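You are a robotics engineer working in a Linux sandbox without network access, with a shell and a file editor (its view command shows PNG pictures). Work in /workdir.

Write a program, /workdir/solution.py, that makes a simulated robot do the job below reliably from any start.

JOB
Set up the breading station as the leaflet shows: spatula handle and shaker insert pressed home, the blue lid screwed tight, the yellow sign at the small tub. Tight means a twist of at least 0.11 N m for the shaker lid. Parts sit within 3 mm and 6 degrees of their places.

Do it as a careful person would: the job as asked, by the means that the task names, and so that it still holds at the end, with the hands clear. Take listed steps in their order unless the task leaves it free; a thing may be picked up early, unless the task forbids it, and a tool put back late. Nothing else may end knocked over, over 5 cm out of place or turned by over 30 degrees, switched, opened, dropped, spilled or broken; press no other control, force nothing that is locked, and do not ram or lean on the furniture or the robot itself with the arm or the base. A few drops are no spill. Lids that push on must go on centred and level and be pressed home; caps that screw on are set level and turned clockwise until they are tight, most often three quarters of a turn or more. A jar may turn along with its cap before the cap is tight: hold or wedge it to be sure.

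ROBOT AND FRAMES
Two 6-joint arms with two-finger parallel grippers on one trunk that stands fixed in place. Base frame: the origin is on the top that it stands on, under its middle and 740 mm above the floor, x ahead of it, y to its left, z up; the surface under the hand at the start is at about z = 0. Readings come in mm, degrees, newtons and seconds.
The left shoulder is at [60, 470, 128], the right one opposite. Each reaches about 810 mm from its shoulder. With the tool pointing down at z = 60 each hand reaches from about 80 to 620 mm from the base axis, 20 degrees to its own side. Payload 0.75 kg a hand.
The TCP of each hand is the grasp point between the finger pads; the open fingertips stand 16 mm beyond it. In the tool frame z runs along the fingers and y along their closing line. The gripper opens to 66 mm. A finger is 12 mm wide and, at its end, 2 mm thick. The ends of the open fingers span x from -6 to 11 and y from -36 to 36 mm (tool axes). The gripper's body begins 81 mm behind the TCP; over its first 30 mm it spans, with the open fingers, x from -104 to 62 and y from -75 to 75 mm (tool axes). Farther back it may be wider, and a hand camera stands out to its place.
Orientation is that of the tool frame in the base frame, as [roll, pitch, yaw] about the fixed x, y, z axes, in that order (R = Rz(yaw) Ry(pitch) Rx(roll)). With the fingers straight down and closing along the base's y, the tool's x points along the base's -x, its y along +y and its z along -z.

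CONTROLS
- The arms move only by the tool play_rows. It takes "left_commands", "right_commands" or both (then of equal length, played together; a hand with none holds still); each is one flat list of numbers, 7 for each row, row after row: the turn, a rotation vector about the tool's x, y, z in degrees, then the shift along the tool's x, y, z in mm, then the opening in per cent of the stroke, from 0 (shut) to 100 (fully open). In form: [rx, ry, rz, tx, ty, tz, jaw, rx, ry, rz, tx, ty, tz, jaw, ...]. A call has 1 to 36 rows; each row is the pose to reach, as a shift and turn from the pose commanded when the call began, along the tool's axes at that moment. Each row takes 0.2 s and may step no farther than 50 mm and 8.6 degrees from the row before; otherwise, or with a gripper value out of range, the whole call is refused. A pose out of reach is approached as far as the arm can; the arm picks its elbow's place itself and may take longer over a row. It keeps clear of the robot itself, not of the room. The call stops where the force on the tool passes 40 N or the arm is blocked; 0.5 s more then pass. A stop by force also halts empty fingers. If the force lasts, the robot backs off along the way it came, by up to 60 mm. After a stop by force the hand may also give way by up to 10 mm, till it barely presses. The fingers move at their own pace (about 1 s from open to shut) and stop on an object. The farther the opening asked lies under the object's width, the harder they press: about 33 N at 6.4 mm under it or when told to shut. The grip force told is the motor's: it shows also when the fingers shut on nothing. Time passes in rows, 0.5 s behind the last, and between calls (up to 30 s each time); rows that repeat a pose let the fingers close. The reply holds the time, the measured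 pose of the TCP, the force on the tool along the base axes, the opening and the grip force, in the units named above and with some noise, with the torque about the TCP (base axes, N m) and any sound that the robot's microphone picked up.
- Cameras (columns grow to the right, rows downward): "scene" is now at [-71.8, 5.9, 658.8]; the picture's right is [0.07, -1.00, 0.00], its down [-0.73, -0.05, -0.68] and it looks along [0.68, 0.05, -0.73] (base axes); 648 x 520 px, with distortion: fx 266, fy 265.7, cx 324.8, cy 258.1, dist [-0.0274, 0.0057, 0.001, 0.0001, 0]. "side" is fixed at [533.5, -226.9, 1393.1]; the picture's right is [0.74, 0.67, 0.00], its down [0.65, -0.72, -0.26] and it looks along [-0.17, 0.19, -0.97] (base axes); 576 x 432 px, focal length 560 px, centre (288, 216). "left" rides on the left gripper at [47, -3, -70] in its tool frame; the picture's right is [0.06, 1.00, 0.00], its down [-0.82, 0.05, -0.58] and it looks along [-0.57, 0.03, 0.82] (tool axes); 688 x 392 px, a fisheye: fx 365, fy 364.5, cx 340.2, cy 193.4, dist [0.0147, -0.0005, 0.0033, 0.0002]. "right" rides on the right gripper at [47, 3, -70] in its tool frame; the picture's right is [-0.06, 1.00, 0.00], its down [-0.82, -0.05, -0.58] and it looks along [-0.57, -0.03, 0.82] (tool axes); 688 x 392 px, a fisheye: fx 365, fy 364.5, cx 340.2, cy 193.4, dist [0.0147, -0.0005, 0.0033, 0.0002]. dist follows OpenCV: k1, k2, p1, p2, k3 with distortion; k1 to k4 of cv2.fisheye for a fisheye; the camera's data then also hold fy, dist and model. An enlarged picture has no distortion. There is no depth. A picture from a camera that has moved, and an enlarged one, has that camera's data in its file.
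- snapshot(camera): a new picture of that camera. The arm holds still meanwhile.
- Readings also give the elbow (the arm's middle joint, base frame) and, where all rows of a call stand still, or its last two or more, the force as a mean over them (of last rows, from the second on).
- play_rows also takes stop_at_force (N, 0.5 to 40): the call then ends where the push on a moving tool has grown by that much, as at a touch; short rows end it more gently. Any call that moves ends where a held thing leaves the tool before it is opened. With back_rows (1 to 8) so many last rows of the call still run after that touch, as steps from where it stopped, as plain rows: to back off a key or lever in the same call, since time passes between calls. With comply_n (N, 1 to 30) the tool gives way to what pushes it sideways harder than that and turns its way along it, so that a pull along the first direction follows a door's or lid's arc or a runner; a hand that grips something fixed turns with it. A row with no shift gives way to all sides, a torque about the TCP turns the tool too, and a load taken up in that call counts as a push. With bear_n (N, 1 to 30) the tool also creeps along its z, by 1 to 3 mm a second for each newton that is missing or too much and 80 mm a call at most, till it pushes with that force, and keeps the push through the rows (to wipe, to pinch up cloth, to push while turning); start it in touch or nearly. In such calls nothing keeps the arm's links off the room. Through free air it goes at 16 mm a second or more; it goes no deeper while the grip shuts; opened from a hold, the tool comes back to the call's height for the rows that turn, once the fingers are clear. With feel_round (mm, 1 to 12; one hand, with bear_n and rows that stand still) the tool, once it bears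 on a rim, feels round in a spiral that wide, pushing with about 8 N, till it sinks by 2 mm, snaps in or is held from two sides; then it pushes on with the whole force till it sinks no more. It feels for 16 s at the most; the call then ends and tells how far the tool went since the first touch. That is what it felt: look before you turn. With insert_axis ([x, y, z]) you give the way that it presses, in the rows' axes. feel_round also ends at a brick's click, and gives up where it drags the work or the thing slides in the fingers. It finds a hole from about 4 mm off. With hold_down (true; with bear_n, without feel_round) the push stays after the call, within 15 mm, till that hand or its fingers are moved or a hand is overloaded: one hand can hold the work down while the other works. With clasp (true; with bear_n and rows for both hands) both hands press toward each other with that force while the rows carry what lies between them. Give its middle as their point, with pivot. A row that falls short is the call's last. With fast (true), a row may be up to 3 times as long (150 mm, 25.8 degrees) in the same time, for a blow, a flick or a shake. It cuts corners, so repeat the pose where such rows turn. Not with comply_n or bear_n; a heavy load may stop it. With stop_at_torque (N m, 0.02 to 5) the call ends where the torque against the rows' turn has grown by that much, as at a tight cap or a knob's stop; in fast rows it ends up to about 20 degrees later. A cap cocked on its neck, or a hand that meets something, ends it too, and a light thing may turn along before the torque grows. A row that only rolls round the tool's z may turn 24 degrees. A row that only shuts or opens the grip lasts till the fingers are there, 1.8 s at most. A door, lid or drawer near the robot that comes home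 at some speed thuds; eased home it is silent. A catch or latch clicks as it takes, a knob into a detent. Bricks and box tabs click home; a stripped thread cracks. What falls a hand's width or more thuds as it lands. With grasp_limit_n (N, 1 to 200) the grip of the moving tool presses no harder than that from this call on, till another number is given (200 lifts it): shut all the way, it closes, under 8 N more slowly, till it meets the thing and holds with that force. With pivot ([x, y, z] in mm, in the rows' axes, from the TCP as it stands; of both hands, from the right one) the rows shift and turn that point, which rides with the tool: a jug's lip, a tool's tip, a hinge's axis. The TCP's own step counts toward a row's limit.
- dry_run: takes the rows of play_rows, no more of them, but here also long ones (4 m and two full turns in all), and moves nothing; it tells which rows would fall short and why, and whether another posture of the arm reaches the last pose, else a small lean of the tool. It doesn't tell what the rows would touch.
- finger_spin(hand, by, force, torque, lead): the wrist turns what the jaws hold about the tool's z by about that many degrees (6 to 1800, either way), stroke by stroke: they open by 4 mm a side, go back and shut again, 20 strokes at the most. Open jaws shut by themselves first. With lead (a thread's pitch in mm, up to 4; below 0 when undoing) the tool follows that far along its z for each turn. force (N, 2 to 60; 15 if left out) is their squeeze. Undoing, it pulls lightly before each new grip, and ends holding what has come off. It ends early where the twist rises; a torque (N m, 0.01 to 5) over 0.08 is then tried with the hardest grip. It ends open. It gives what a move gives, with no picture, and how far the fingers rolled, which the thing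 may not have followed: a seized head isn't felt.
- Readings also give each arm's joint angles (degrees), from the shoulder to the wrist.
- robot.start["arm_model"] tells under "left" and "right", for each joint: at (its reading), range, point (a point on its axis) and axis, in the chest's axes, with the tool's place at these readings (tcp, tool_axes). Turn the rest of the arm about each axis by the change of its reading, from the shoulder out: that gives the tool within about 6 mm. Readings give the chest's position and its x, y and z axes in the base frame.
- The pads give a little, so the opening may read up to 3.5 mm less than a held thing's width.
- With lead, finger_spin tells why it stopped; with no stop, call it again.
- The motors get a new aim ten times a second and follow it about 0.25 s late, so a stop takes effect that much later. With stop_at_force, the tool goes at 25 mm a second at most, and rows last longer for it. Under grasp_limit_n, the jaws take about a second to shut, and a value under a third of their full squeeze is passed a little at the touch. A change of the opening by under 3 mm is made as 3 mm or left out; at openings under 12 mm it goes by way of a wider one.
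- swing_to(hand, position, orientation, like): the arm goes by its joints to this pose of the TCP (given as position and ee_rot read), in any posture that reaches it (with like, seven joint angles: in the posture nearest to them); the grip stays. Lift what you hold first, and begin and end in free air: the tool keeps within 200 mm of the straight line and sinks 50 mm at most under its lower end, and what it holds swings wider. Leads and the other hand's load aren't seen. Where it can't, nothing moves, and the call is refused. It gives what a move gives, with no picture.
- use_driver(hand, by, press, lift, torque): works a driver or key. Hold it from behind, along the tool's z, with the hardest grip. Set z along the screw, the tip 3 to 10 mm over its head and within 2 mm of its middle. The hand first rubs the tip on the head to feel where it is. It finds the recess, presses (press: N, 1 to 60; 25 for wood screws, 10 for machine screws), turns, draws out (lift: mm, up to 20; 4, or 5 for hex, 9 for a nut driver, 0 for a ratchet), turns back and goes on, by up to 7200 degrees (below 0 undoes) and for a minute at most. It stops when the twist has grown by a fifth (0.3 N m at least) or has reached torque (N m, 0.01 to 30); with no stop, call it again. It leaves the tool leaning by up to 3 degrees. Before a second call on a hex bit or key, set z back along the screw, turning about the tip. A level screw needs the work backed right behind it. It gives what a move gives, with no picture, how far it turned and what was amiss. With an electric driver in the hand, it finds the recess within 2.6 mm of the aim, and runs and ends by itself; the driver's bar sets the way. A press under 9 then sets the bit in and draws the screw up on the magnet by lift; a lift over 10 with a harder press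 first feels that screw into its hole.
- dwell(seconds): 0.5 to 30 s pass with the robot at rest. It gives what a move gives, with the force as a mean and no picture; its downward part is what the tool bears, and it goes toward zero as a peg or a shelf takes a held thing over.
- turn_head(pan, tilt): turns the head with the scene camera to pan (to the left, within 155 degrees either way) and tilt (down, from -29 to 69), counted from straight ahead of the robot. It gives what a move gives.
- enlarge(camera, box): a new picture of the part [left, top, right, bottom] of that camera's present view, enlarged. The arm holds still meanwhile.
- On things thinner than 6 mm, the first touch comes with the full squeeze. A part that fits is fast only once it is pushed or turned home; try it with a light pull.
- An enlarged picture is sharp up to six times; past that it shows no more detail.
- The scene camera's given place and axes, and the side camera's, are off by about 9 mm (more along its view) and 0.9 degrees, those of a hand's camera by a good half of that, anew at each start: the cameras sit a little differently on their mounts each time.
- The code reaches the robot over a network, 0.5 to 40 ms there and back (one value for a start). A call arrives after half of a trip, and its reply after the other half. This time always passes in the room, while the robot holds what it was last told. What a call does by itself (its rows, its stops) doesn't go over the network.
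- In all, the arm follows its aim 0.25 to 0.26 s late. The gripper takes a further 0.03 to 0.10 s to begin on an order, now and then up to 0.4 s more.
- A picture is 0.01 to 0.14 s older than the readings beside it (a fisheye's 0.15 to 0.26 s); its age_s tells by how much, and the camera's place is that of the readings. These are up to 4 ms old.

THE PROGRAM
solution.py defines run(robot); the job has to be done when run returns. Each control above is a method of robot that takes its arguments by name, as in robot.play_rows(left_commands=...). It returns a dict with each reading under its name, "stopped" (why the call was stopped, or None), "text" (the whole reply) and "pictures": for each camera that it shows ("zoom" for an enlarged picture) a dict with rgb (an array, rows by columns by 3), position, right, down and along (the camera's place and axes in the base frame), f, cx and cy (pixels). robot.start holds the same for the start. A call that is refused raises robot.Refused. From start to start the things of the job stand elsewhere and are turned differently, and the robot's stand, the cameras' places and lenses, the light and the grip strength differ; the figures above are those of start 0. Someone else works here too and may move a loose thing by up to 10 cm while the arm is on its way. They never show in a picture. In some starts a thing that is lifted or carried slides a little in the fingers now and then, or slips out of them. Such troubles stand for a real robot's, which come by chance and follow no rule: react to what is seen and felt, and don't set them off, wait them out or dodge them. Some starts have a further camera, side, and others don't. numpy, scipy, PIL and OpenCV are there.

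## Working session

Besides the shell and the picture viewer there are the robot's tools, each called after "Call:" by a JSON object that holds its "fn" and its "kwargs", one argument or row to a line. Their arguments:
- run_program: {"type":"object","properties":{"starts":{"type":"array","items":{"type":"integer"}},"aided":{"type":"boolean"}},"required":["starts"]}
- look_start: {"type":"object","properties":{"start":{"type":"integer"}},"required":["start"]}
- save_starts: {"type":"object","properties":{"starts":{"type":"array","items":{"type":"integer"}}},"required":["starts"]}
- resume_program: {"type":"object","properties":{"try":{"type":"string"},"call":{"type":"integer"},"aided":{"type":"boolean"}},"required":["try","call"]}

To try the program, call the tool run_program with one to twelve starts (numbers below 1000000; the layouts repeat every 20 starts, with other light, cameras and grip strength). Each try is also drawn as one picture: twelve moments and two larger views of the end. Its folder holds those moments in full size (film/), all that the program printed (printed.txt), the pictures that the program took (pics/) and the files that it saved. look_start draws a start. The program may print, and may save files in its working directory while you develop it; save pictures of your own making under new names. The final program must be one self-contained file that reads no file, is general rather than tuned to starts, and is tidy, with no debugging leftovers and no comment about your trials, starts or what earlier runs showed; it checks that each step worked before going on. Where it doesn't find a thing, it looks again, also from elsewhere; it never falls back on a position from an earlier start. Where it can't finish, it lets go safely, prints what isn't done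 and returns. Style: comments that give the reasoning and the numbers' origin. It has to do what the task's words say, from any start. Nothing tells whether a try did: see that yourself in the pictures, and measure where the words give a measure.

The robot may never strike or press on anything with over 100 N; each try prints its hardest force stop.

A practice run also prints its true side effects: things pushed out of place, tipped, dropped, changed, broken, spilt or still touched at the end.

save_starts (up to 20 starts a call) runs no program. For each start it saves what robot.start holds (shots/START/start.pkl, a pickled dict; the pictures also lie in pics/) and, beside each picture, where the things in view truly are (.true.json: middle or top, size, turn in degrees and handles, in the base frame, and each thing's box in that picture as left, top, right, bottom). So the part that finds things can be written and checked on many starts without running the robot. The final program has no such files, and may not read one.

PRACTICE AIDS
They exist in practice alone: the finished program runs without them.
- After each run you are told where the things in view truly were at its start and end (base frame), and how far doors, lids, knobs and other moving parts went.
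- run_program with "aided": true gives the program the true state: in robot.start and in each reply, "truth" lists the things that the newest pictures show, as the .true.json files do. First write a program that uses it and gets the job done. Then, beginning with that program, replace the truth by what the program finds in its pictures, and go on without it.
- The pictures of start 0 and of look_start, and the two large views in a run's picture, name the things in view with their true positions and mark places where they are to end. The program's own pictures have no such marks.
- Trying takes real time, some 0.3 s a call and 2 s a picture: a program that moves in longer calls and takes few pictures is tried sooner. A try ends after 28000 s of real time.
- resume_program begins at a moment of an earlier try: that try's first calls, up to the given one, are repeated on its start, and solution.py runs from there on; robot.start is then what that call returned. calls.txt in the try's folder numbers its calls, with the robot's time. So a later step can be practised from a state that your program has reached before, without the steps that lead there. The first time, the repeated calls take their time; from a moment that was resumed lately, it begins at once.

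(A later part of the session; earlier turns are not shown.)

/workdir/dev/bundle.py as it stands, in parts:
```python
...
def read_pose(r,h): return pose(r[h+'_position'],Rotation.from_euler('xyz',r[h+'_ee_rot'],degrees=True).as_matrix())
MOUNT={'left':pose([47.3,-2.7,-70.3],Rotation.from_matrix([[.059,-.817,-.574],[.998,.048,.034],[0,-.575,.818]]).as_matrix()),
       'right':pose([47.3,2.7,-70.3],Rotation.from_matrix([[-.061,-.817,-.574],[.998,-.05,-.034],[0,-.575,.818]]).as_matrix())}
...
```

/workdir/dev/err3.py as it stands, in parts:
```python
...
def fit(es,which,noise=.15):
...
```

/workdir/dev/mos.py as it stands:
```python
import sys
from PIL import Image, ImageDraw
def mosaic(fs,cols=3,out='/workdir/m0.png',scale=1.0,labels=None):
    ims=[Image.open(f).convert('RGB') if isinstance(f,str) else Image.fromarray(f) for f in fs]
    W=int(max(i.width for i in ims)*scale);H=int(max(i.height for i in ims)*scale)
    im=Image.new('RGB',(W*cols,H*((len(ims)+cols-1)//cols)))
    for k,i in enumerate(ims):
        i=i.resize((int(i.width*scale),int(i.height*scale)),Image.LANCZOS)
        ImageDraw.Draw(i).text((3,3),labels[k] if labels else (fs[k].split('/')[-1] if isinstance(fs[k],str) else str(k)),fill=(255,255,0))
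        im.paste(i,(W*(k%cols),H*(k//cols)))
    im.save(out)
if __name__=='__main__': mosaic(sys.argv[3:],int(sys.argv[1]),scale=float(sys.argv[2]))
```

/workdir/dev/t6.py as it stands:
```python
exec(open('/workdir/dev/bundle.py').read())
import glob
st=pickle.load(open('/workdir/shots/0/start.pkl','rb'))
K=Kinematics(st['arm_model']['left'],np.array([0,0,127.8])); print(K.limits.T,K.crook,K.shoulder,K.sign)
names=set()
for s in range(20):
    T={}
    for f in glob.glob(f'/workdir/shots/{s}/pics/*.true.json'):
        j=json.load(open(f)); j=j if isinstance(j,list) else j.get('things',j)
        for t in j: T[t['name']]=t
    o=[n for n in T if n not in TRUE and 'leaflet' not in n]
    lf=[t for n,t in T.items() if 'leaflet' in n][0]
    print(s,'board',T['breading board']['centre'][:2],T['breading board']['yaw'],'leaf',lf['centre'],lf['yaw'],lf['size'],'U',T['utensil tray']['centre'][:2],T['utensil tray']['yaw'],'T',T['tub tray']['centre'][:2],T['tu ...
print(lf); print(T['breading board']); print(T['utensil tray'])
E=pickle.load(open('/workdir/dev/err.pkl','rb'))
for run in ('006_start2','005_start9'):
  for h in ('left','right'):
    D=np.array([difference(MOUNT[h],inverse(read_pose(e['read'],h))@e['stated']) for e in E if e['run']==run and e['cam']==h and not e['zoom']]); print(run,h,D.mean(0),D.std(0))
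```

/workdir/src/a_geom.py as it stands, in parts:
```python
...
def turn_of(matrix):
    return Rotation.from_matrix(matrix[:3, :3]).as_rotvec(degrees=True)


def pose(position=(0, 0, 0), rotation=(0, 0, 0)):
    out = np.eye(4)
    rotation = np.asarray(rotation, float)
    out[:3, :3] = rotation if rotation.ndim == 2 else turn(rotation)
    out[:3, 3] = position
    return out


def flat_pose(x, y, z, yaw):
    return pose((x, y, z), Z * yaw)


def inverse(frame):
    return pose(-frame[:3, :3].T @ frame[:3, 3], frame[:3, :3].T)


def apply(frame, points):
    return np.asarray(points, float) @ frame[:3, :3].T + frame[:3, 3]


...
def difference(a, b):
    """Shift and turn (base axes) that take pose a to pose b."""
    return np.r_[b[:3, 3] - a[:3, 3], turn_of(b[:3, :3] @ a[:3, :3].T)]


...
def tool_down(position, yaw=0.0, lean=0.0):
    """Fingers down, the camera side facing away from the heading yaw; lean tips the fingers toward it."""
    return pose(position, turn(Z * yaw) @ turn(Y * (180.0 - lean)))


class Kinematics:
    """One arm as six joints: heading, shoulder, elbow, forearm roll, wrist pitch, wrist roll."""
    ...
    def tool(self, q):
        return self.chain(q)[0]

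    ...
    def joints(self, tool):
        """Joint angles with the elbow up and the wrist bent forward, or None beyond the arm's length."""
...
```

```bash
cd /workdir; cat dev/collect2.py | head -120; python3 dev/mos.py 3 1 shots/17/pics/000_scene.png shots/3/pics/000_scene.png shots/9/pics/000_scene.png
```

```text
import pickle, time
class Log:
    def __init__(s, robot): s.r=robot; s.start=robot.start; s.Refused=robot.Refused; s.log=[('start',{},robot.start)]
    def __getattr__(s, name):
        f=getattr(s.r,name)
        def g(**k):
            r=f(**k); s.log.append((name,k,r)); return r
        return g
    def save(s): pickle.dump(s.log,open('log.pkl','wb'))
def read_pose(r,h): return pose(r[h+'_position'],Rotation.from_euler('xyz',r[h+'_ee_rot'],degrees=True).as_matrix())
def run(robot0):
    robot=Log(robot0)
    K={h:Kinematics(robot.start['arm_model'][h],np.array([0,0,128.])) for h in ['left','right']}
    cmd={h:pose(np.array(robot.start[h+'_position'])+[0,0,3],tool_down((0,0,0))[:3,:3]) for h in K}
    jaw={'left':100,'right':100}
    def go(**tg):
        n=1
        qs={h:(K[h].joints(cmd[h]),K[h].joints(T)) for h,T in tg.items()}
        while True:
            paths={h:[K[h].tool(a+(b-a)*t) for t in np.linspace(0,1,n+1)] for h,(a,b) in qs.items()}
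            ds=np.array([difference(p[i],p[i+1]) for p in paths.values() for i in range(n)])
            if np.linalg.norm(ds[:,:3],axis=1).max()<48 and np.linalg.norm(ds[:,3:],axis=1).max()<8.4: break
            n+=1
        kw={}
        for h,p in paths.items():
            rows=[]
            for T in p[1:]+p[-1:]*3:
                D=inverse(cmd[h])@T; rows+=list(turn_of(D))+list(D[:3,3])+[jaw[h]]
            kw[h+'_commands']=[float(v) for v in rows]; cmd[h]=p[-1]
        r=robot.play_rows(**kw)
        for h in tg:
            for kk in r:
                if 'reach' in kk: print('SHORT',r[kk]); cmd[h]=read_pose(r,h)
        for h in []: print(h,r['stopped'],difference(cmd[h],read_pose(r,h)).round(1),(K[h].joints(read_pose(r,h))-qs[h][1]).round(2),qs[h][1].round(0))
        return r

    park={'left':tool_down((220,520,260),15),'right':tool_down((220,-520,260),-15)}
    for h in K:
        T=shifted(cmd[h],[0,0,30])
        r=robot.swing_to(hand=h,position=list(T[:3,3]),orientation=[180,0,180]); cmd[h]=T; print('swing',r['time'])
    go(**park)
    robot.turn_head(pan=5,tilt=55)
    tr={t['name']:t for t in robot.snapshot(camera='scene')['truth']}
    F={n:flat_pose(*t['centre'],t['yaw']) for n,t in tr.items()}
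    pts=np.array([[x,y,z] for x in(-6,11) for y in(-36,36) for z in (16,-10)]+[[x,y,z] for x in(-20,25) for y in(-55,55) for z in (-40,-65)]+[[x,y,z] for x in np.linspace(-104,62,5) for y in np.linspace(-75,75,5) for z in(-81,-111)])
    def clear(T):
        P=apply(T,pts); m=P[:,2].min()
        for n,t in tr.items():
            if 'leaflet' in n:
                L=apply(inverse(F[n]),P); m=min(m,np.maximum(-(L[:,1]+97)+0.35*P[:,2],np.abs(L[:,0])-210).min()); continue
            L=np.abs(apply(inverse(F[n]),P))-np.array(t['size'])/2
            m=min(m,np.linalg.norm(np.maximum(L,0),axis=1).min())
        return m
    def view(h,c,dist,yaw,lean):
        best=None
        for dd in (0,25,50,90):
          for dy in (0,15,-15,30,-30,50,-50):
            for dl in (0,10,-10,20):
                R=tool_down((0,0,0),yaw+dy,lean+dl)
                T=shifted(R,np.array(c)-R[:3,:3]@(np.array([47,0,-70])+np.array([-.40,0,.916])*(dist+dd)))
                q=K[h].joints(T)
                if q is None or (q<K[h].limits[:,0]+4).any() or (q>K[h].limits[:,1]-4).any() or q[2]<22 or q[4]<15: continue
                W=apply(T,[0,0,-170])
                if np.hypot(*W[:2])<230 or np.hypot(*T[:2,3])<200: continue
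                if clear(T)>32: best=T;break
            if best is not None: break
          if best is not None: break
        if best is None: print('no view',h,c); return
        up=lambda T:shifted(T,[0,0,max(0,215-T[2,3]) if h=='right' and T[1,3]<-60 else max(0,110-T[2,3])])
        for T in (up(cmd[h]),up(best)):
            if K[h].joints(T) is not None and K[h].joints(T)[4]<120: go(**{h:T})
        go(**{h:best}); robot.snapshot(camera=h); robot.enlarge(camera=h,box=[205,30,475,200])
    B=F['breading board']; b=lambda x,y,z:apply(B,[x,y,z-27])
    o=lambda n,z:np.r_[F[n][:2,3],z]
    for c,d,y,l in [(o('shaker lid',20),150,30,10),(o('shaker lid',20),170,110,25),(o('shaker insert',10),150,20,20),(o('shaker insert',10),140,80,0),(o('herb shaker',70),170,20,35),(o('herb shaker',70),170,100,10),(o('herb shaker',85),140,60,-10),
                    (o('spatula head',60),170,10,25),(o('spatula head',70),150,100,0),(o('spatula head',75),140,50,-10),(o('spatula handle',30),190,50,20),(o('spatula handle',160),150,30,10),(o('crumb sifter',30),210,70,20),(o('crumb sifter',30),210,120,0),
                    (b(75,83,30),170,60,20),(b(73,-103,20),150,90,0),(b(73,-18,15),260,70,0)]:
        view('right',c,d,y,l)
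    go(right=shifted(cmd['right'],[0,0,60])); go(right=tool_down((270,-250,250),0)); go(right=park['right'])
    for c,d,y,l in [(o('small breading tub',25),230,0,0),(o('small breading tub',25),230,-80,15),(o('large breading tub',25),260,-10,25),(o('large breading tub',25),260,-70,0),(o('mayo sign',25),150,-20,10),(o('crumbs sign',25),150,-80,10),
                    (b(-85,83,40),160,-20,15),(b(-85,83,45),150,-90,0),(b(-83,-103,20),150,-30,0),(b(-83,-103,20),150,-90,10),(b(-83,-18,15),230,-60,10)]:
        view('left',c,d,y,l)
    go(left=shifted(cmd['left'],[0,0,80]))
    # fine motion test
    h='left'; go(left=tool_down(b(-60,20,150),-40))
    rng=np.random.default_rng(1)
    base=K[h].joints(cmd[h]); robot.snapshot(camera=h)
    d=np.array([.45,.8,.65,.25,.25,.5])
    for k in range(14):
        q=base+rng.uniform(-1,1,6)*.5
        amps=[[1.6,-1.6,1.2,-1.2,.8,-.8,0],[1,1,-1,-1,0],[1.8,1.8,-1.4,-1.4,1,1,-.7,-.7,0]][k%3]
        rows=[]
        for a in amps:
            D=inverse(cmd[h])@K[h].tool(q+a*d); rows+=list(turn_of(D))+list(D[:3,3])+[100]
        cmd[h]=K[h].tool(q); r=robot.play_rows(left_commands=[float(v) for v in rows])
        print('fine',k%3,r['time'],(K[h].joints(read_pose(r,h))-q).round(2),difference(cmd[h],read_pose(r,h)).round(1),r['left_force'])
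        robot.snapshot(camera=h)
    # the hands look at each other
    go(left=tool_down((330,250,260),-60))
    for yaw,lean,jl in [(0,0,100),(-90,0,100),(-180,0,30),(-45,0,0),(-135,0,60)]:
        jaw['left']=jl
        go(left=tool_down((330,110,230),yaw,lean),right=tool_down((310,-110,170),90,62))
        robot.play_rows(left_commands=[0,0,0,0,0,0,jl])
        robot.snapshot(camera='right'); robot.snapshot(camera='left')
        robot.enlarge(camera='scene',box=[200,20,400,180])
    robot.save()
```

View /workdir/m0.png

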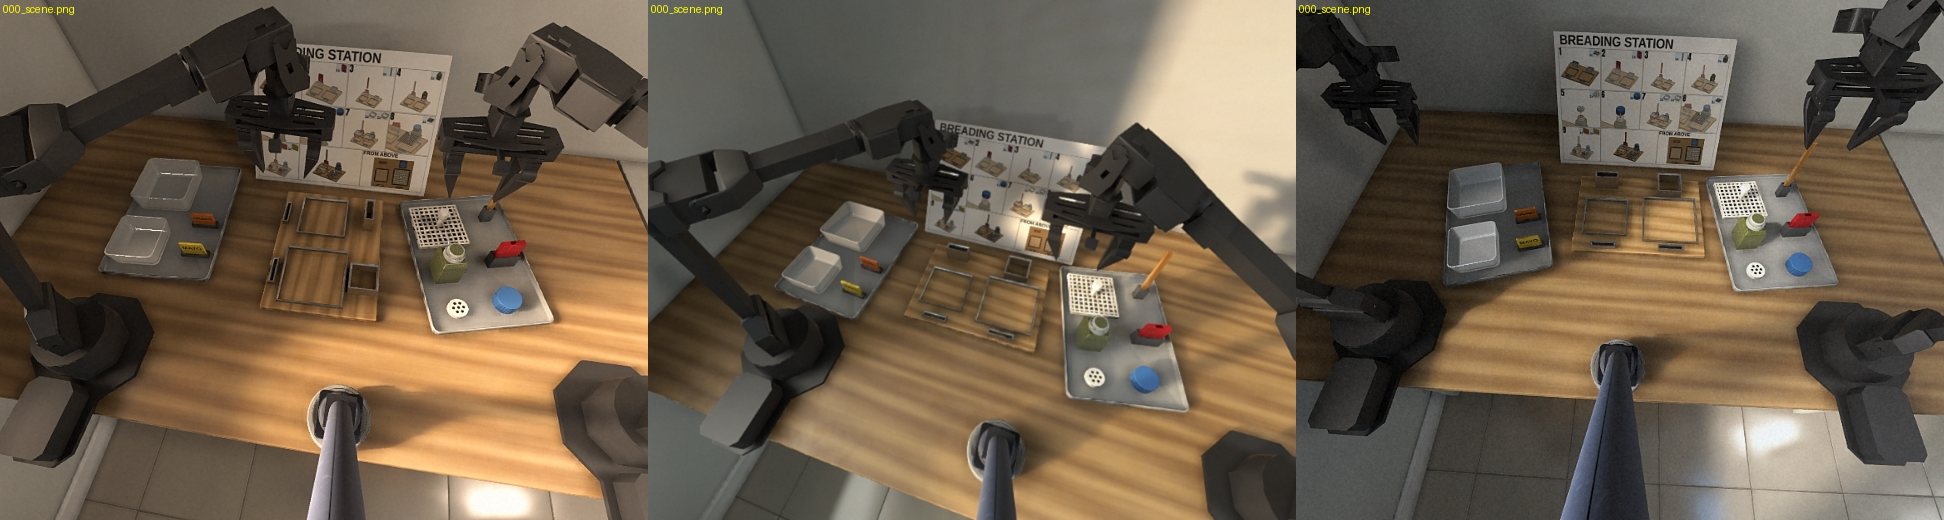

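```bash
cd /workdir; python3 - <<'EOF'
s=open('dev/t6.py').read()
s=s.replace("lf=[t for n,t in T.items() if 'leaflet' in n][0]","lf=([t for n,t in T.items() if 'leaflet' in n]+[dict(centre=0,yaw=0,size=0)])[0]; S=pickle.load(open(f'/workdir/shots/{s}/start.pkl','rb'))")
s=s.replace("    print(s,'board'","    if s>=9 or 1: print(s,np.round(S['left_position']),np.round(S['right_position']),S['head pan, tilt'],'side' in S['pictures'],'B'").replace(",lf['size'],",",").replace("'U',T['utensil tray']['centre'][:2],T['utensil tray']['yaw'],'T',T['tub tray']['centre'][:2],T['tub tray']['yaw'],","")
open('dev/t6.py','w').write(s)
EOF
python3 dev/t6.py | cut -c1-420
```

```text
[[-175. -104.    2. -175. -105. -175.]
 [ 175.   70.  178.  175.  126.  175.]] 11.216151390230014 [ 60.  470.  127.8] [-1.  1.  1. -1.  1. -1.]
0 [339.  98. 222.] [ 322. -142.  223.] [3.8, 47.1] True B [373.0, 67.0] -90.0 leaf [623.0, 67.0, 133.0] -90.0 []
1 [328. 130. 251.] [ 388. -244.  224.] [4.1, 62.8] True B [373.0, 67.0] -90.0 leaf [623.0, 67.0, 133.0] -90.0 []
2 [333. 115. 222.] [ 318. -152.  223.] [7.9, 55.5] True B [373.0, 67.0] -90.0 leaf [623.0, 67.0, 133.0] -90.0 []
3 [344. 236. 224.] [281. -60. 268.] [16.1, 51.4] True B [323.0, 117.0] -90.0 leaf [573.0, 117.0, 133.0] -90.0 []
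4 [278.  80. 272.] [ 303. -183.  294.] [7.6, 55.7] True B [373.0, 67.0] -90.0 leaf [623.0, 67.0, 133.0] -90.0 []
5 [338.  98. 222.] [ 304. -179.  278.] [9.3, 50.4] True B [373.0, 67.0] -90.0 leaf [623.0, 67.0, 133.0] -90.0 []
6 [326. 136. 245.] [ 303. -181.  258.] [7.5, 56.0] True B [373.0, 67.0] -90.0 leaf [623.0, 67.0, 133.0] -90.0 []
7 [338. 102. 222.] [ 266. -109.  281.] [10.9, 55.5] True B [373.0, 67.0] -90.0 leaf [630.0, 76.0, 133.0] -89.0 []
8 [339.  97. 222.] [ 347. -233.  246.] [6.6, 64.9] True B [373.0, 67.0] -90.0 leaf [623.0, 67.0, 133.0] -90.0 []
9 [394. 469. 202.] [ 290. -302.  328.] [2.4, 61.7] True B [373.0, -33.0] -90.0 leaf 0 0 []
10 [327. 132. 223.] [ 318. -150.  223.] [9.1, 61.5] True B [373.0, 117.0] -90.0 leaf [623.0, 117.0, 133.0] -90.0 []
11 [287.  -4. 221.] [ 273. -225.  306.] [-2.2, 47.2] True B [373.0, -33.0] -90.0 leaf [629.0, -28.0, 133.0] -91.0 []
12 [324. 139. 223.] [ 328. -129.  264.] [11.9, 57.0] True B [373.0, 117.0] -90.0 leaf [623.0, 117.0, 133.0] -90.0 []
13 [343.  81. 222.] [ 301. -184.  258.] [3.0, 56.1] True B [373.0, 17.0] -90.0 leaf [623.0, 17.0, 133.0] -90.0 []
14 [328. 130. 222.] [ 311. -167.  276.] [6.7, 48.8] True B [373.0, 67.0] -90.0 leaf [631.0, 55.0, 133.0] -89.0 []
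15 [349.  49. 221.] [ 329. -257.  251.] [1.2, 46.2] True B [373.0, 17.0] -90.0 leaf [619.0, 48.0, 133.0] -88.0 []
16 [344.  77. 222.] [ 313. -161.  223.] [5.4, 48.9] True B [373.0, 67.0] -90.0 leaf [625.0, 73.0, 133.0] -89.0 []
17 [326. 137. 248.] [ 316. -158.  251.] [9.1, 57.1] True B [336.0, 67.0] -179.0 leaf [623.0, 67.0, 133.0] -90.0 []
18 [326. 136. 223.] [ 335. -106.  223.] [13.3, 46.1] True B [373.0, 117.0] -90.0 leaf [624.0, 105.0, 133.0] -90.0 []
19 [360. 212. 223.] [ 335. -107.  222.] [11.1, 46.2] True B [373.0, 117.0] -90.0 leaf [623.0, 117.0, 133.0] -90.0 []
{'name': 'breading station leaflet', 'centre': [623.0, 117.0, 133.0], 'size': [420.0, 193.0, 265.0], 'yaw': -90.0, 'tilt': 0, 'foot_top_z': [0.0, 265.0], 'box': [28, 187, 460, 502]}
{'name': 'breading board', 'centre': [373.0, 117.0, 27.0], 'size': [310.0, 230.0, 54.0], 'yaw': -90.0, 'tilt': 0, 'foot_top_z': [0.0, 54.0], 'box': [-4, -134, 449, 177]}
{'name': 'utensil tray', 'centre': [358.0, -215.0, 22.0], 'size': [240.0, 330.0, 44.0], 'yaw': -81.0, 'tilt': 0, 'foot_top_z': [0.0, 44.0], 'box': [-84, -184, 152, 183]}
006_start2 left [ 0.41 -0.24  0.4   0.01  0.02  0.08] [0.25 0.2  0.14 0.04 0.03 0.03]
006_start2 right [ 0.03  0.24 -1.12  0.04 -0.01  0.06] [0.62 0.37 0.22 0.06 0.02 0.03]
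005_start9 left [ 0.36 -0.15  0.39 -0.02  0.02 -0.07] [0.2  0.31 0.31 0.03 0.04 0.02]
005_start9 right [ 0.31  0.02 -1.23  0.02 -0.01 -0.05] [0.38 0.32 0.18 0.04 0.04 0.03]
```

```bash
cd /workdir; export OMP_NUM_THREADS=1 OPENBLAS_NUM_THREADS=1; cat > dev/err5.py <<'EOF'
__name__='x'
exec(open('/workdir/dev/err3.py').read())
for run in ('006_start2','005_start9','005_start0'):
  for h in ('left','right'):
    es=[e for e in E if e['run']==run and e['cam']==h and not e['zoom']]
    A=np.vstack([np.c_[np.eye(3),read_pose(e['read'],h)[:3,:3]] for e in es]); y=np.concatenate([e['stated'][:3,3]-(read_pose(e['read'],h)@MOUNT[h])[:3,3] for e in es])
    x=np.linalg.lstsq(A,y,rcond=None)[0]; print(run,h,x,(y-A@x).std())
W=['off','mount','base','sag','len']
for mode in (0,1):
    o=[]
    for run in sorted({e['run'] for e in E}):
        for h in ('left','right'):
            es=[dict(e) for e in E if e['run']==run and e['cam']==h and e['q']>.55]
            if mode:
                for e in es: e['stated']=pose((read_pose(e['read'],h)@MOUNT[h])[:3,3],e['stated'][:3,:3])
            x,chi,rows=fit(es,W,noise=.05); o.append(np.median(chi))
    print(np.round(o,1),np.mean(o))
EOF
python3 dev/err5.py
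```

```text
006_start2 left [-0.35  0.22 -0.16  0.08 -0.14  0.24] 0.15188661766084513
006_start2 right [-0.39 -0.51  1.37  0.    0.09  0.22] 0.1580594563492964
005_start9 left [-0.36  0.23 -0.29  0.01 -0.16  0.17] 0.21734079541284548
005_start9 right [-0.42 -0.5   1.38 -0.02  0.08  0.19] 0.1742541844650652
005_start0 left [ 0.03  0.36 -0.07  0.04 -0.1   0.4 ] 0.1733642744783168
005_start0 right [-0.53  0.22  0.96  0.02  0.08  0.13] 0.1302915130981633
[ 8.5 11.4  8.7  7.9  3.4  5.3  9.9 16.9  2.3  3.6  2.3  3.6] 6.998145163196592
[ 8.3 12.1  8.8  7.3  3.8  6.   8.7 17.5  2.5  3.1  2.3  4.1] 7.033603172635332
```

```bash
cd /workdir
cat > dev/collect4.py <<'EOF'
import pickle, time, os
class Log:
    def __init__(s, robot): s.r=robot; s.start=robot.start; s.Refused=robot.Refused; s.log=[('start',{},robot.start)]
    def __getattr__(s, name):
        f=getattr(s.r,name)
        def g(**k):
            r=f(**k); s.log.append((name,k,r)); return r
        return g
    def save(s): pickle.dump(s.log,open('log.pkl','wb'))
def read_pose(r,h): return pose(r[h+'_position'],Rotation.from_euler('xyz',r[h+'_ee_rot'],degrees=True).as_matrix())
def run(robot0):
    robot=Log(robot0); n=int(os.getcwd().split('start')[-1])
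    K={h:Kinematics(robot.start['arm_model'][h],np.array([0,0,127.8])) for h in ['left','right']}
    cmd={h:pose(np.array(robot.start[h+'_position'])+[0,0,25],tool_down((0,0,0))[:3,:3]) for h in K}
    def rows_of(h,Ts):
        rows=[]
        for T in Ts: D=inverse(cmd[h])@T; rows+=list(turn_of(D))+list(D[:3,3])+[100]
        return [float(v) for v in rows]
    def go(hold=3,n=1,**tg):
        qs={h:(K[h].joints(cmd[h]),K[h].joints(T)) for h,T in tg.items()}
        while True:
            paths={h:[K[h].tool(a+(b-a)*t) for t in np.linspace(0,1,n+1)] for h,(a,b) in qs.items()}
            ds=np.array([difference(p[i],p[i+1]) for p in paths.values() for i in range(n)])
            if np.linalg.norm(ds[:,:3],axis=1).max()<48 and np.linalg.norm(ds[:,3:],axis=1).max()<8.4: break
            n+=1
        kw={h+'_commands':rows_of(h,p[1:]+p[-1:]*hold) for h,p in paths.items()}
        for h,p in paths.items(): cmd[h]=p[-1]
        r=robot.play_rows(**kw); r['cmd']=dict(cmd)
        for kk in r:
            if 'reach' in kk: print('SHORT',kk,r[kk])
        return r
    park={'left':tool_down((150,620,280),40),'right':tool_down((150,-620,280),-40)}
    for h in K: robot.swing_to(hand=h,position=list(cmd[h][:3,3]),orientation=[180,0,180])
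    go(**park)
    robot.turn_head(pan=5,tilt=58)
    r=robot.snapshot(camera='scene'); d=r['pictures']['scene']
    C=pose(d['position'],np.c_[d['right'],d['down'],d['along']])
    def zoom(P):
        p=apply(inverse(C),P); u=p[:,:2]/p[:,2:]*d['f']+[d['cx'],d['cy']]
        robot.enlarge(camera='scene',box=[float(v) for v in np.r_[np.maximum(u.min(0),0),np.minimum(u.max(0),[648,520])]])
    for t in r['truth']:
        if t['name'] in('breading board','utensil tray','tub tray'):
            zoom(apply(flat_pose(*t['centre'][:2],0,t['yaw']),[[x*t['size'][0]*.55,y*t['size'][1]*.55,z] for x in(-1,1) for y in (-1,1) for z in (0,60)]))
    zoom(np.array([[x,y,z] for x in(180,640) for y in (-220,330) for z in (0,60)]))
    if n%20<4:
        go(left=tool_down((330,330,260),-40),right=tool_down((290,-230,280),30))
        go(left=tool_down((420,190,180),-90,50),right=tool_down((420,-60,190),48,25))
        base={h:K[h].joints(cmd[h]) for h in K}; step=np.array([.1,.13,.13,.06,.06,.12])
        for k in list(range(1,19))+list(range(17,-19,-1))+[-12,-6,0,6,12,18,12,6,0,-6,-12,-18,18,-18,18,-18]:
            go(hold=0 if n%2 else 2,**{h:K[h].tool(base[h]+k*step*[1,1,-1,1,1,1]) for h in K})
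        for rows in (3,8,3,8):
            for k in (30,-30): go(hold=1,n=rows,**{h:K[h].tool(base[h]+k*step*[1,.5,-1,1,1,1]) for h in K})
            robot.dwell(seconds=2)
    if n%20==4:
        def dry(**tg):
            r=robot.dry_run(**{h+'_commands':rows_of(h,Ts) for h,Ts in tg.items()}); return r['text']
        go(left=tool_down((330,330,260),-40),right=tool_down((290,-230,280),30))
        for z,yaw,lean in [(100,-90,0),(100,0,0),(250,-90,0),(250,0,0),(150,-90,50)]:
            print(z,yaw,lean,dry(left=[tool_down((x,0,z),yaw,lean) for x in range(300,60,-20)])[:600])
        for lean in (35,45,55):
            print('pair',lean,dry(left=[tool_down((330,y,220),-90,lean) for y in (150,100,70,50,40,30,20,15,10)],right=[tool_down((330,-y,220),90,lean) for y in (150,100,70,50,40,30,20,15,10)])[:700])
        go(left=tool_down((330,150,230),-90,50),right=tool_down((330,-150,230),90,50))
        for y in (80,50,35,25):
            r=go(left=tool_down((330,y,230),-90,50),right=tool_down((330,-y,230),90,50)); print(y,r['left_position'],r['right_position'],r['stopped'])
        robot.snapshot(camera='left'); robot.snapshot(camera='scene'); zoom(np.array([[330,y,z] for y in (-200,200) for z in (150,400)]))
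    robot.save()
EOF
cat src/a_geom.py dev/collect4.py > solution.py
```

```text
(no output)
```

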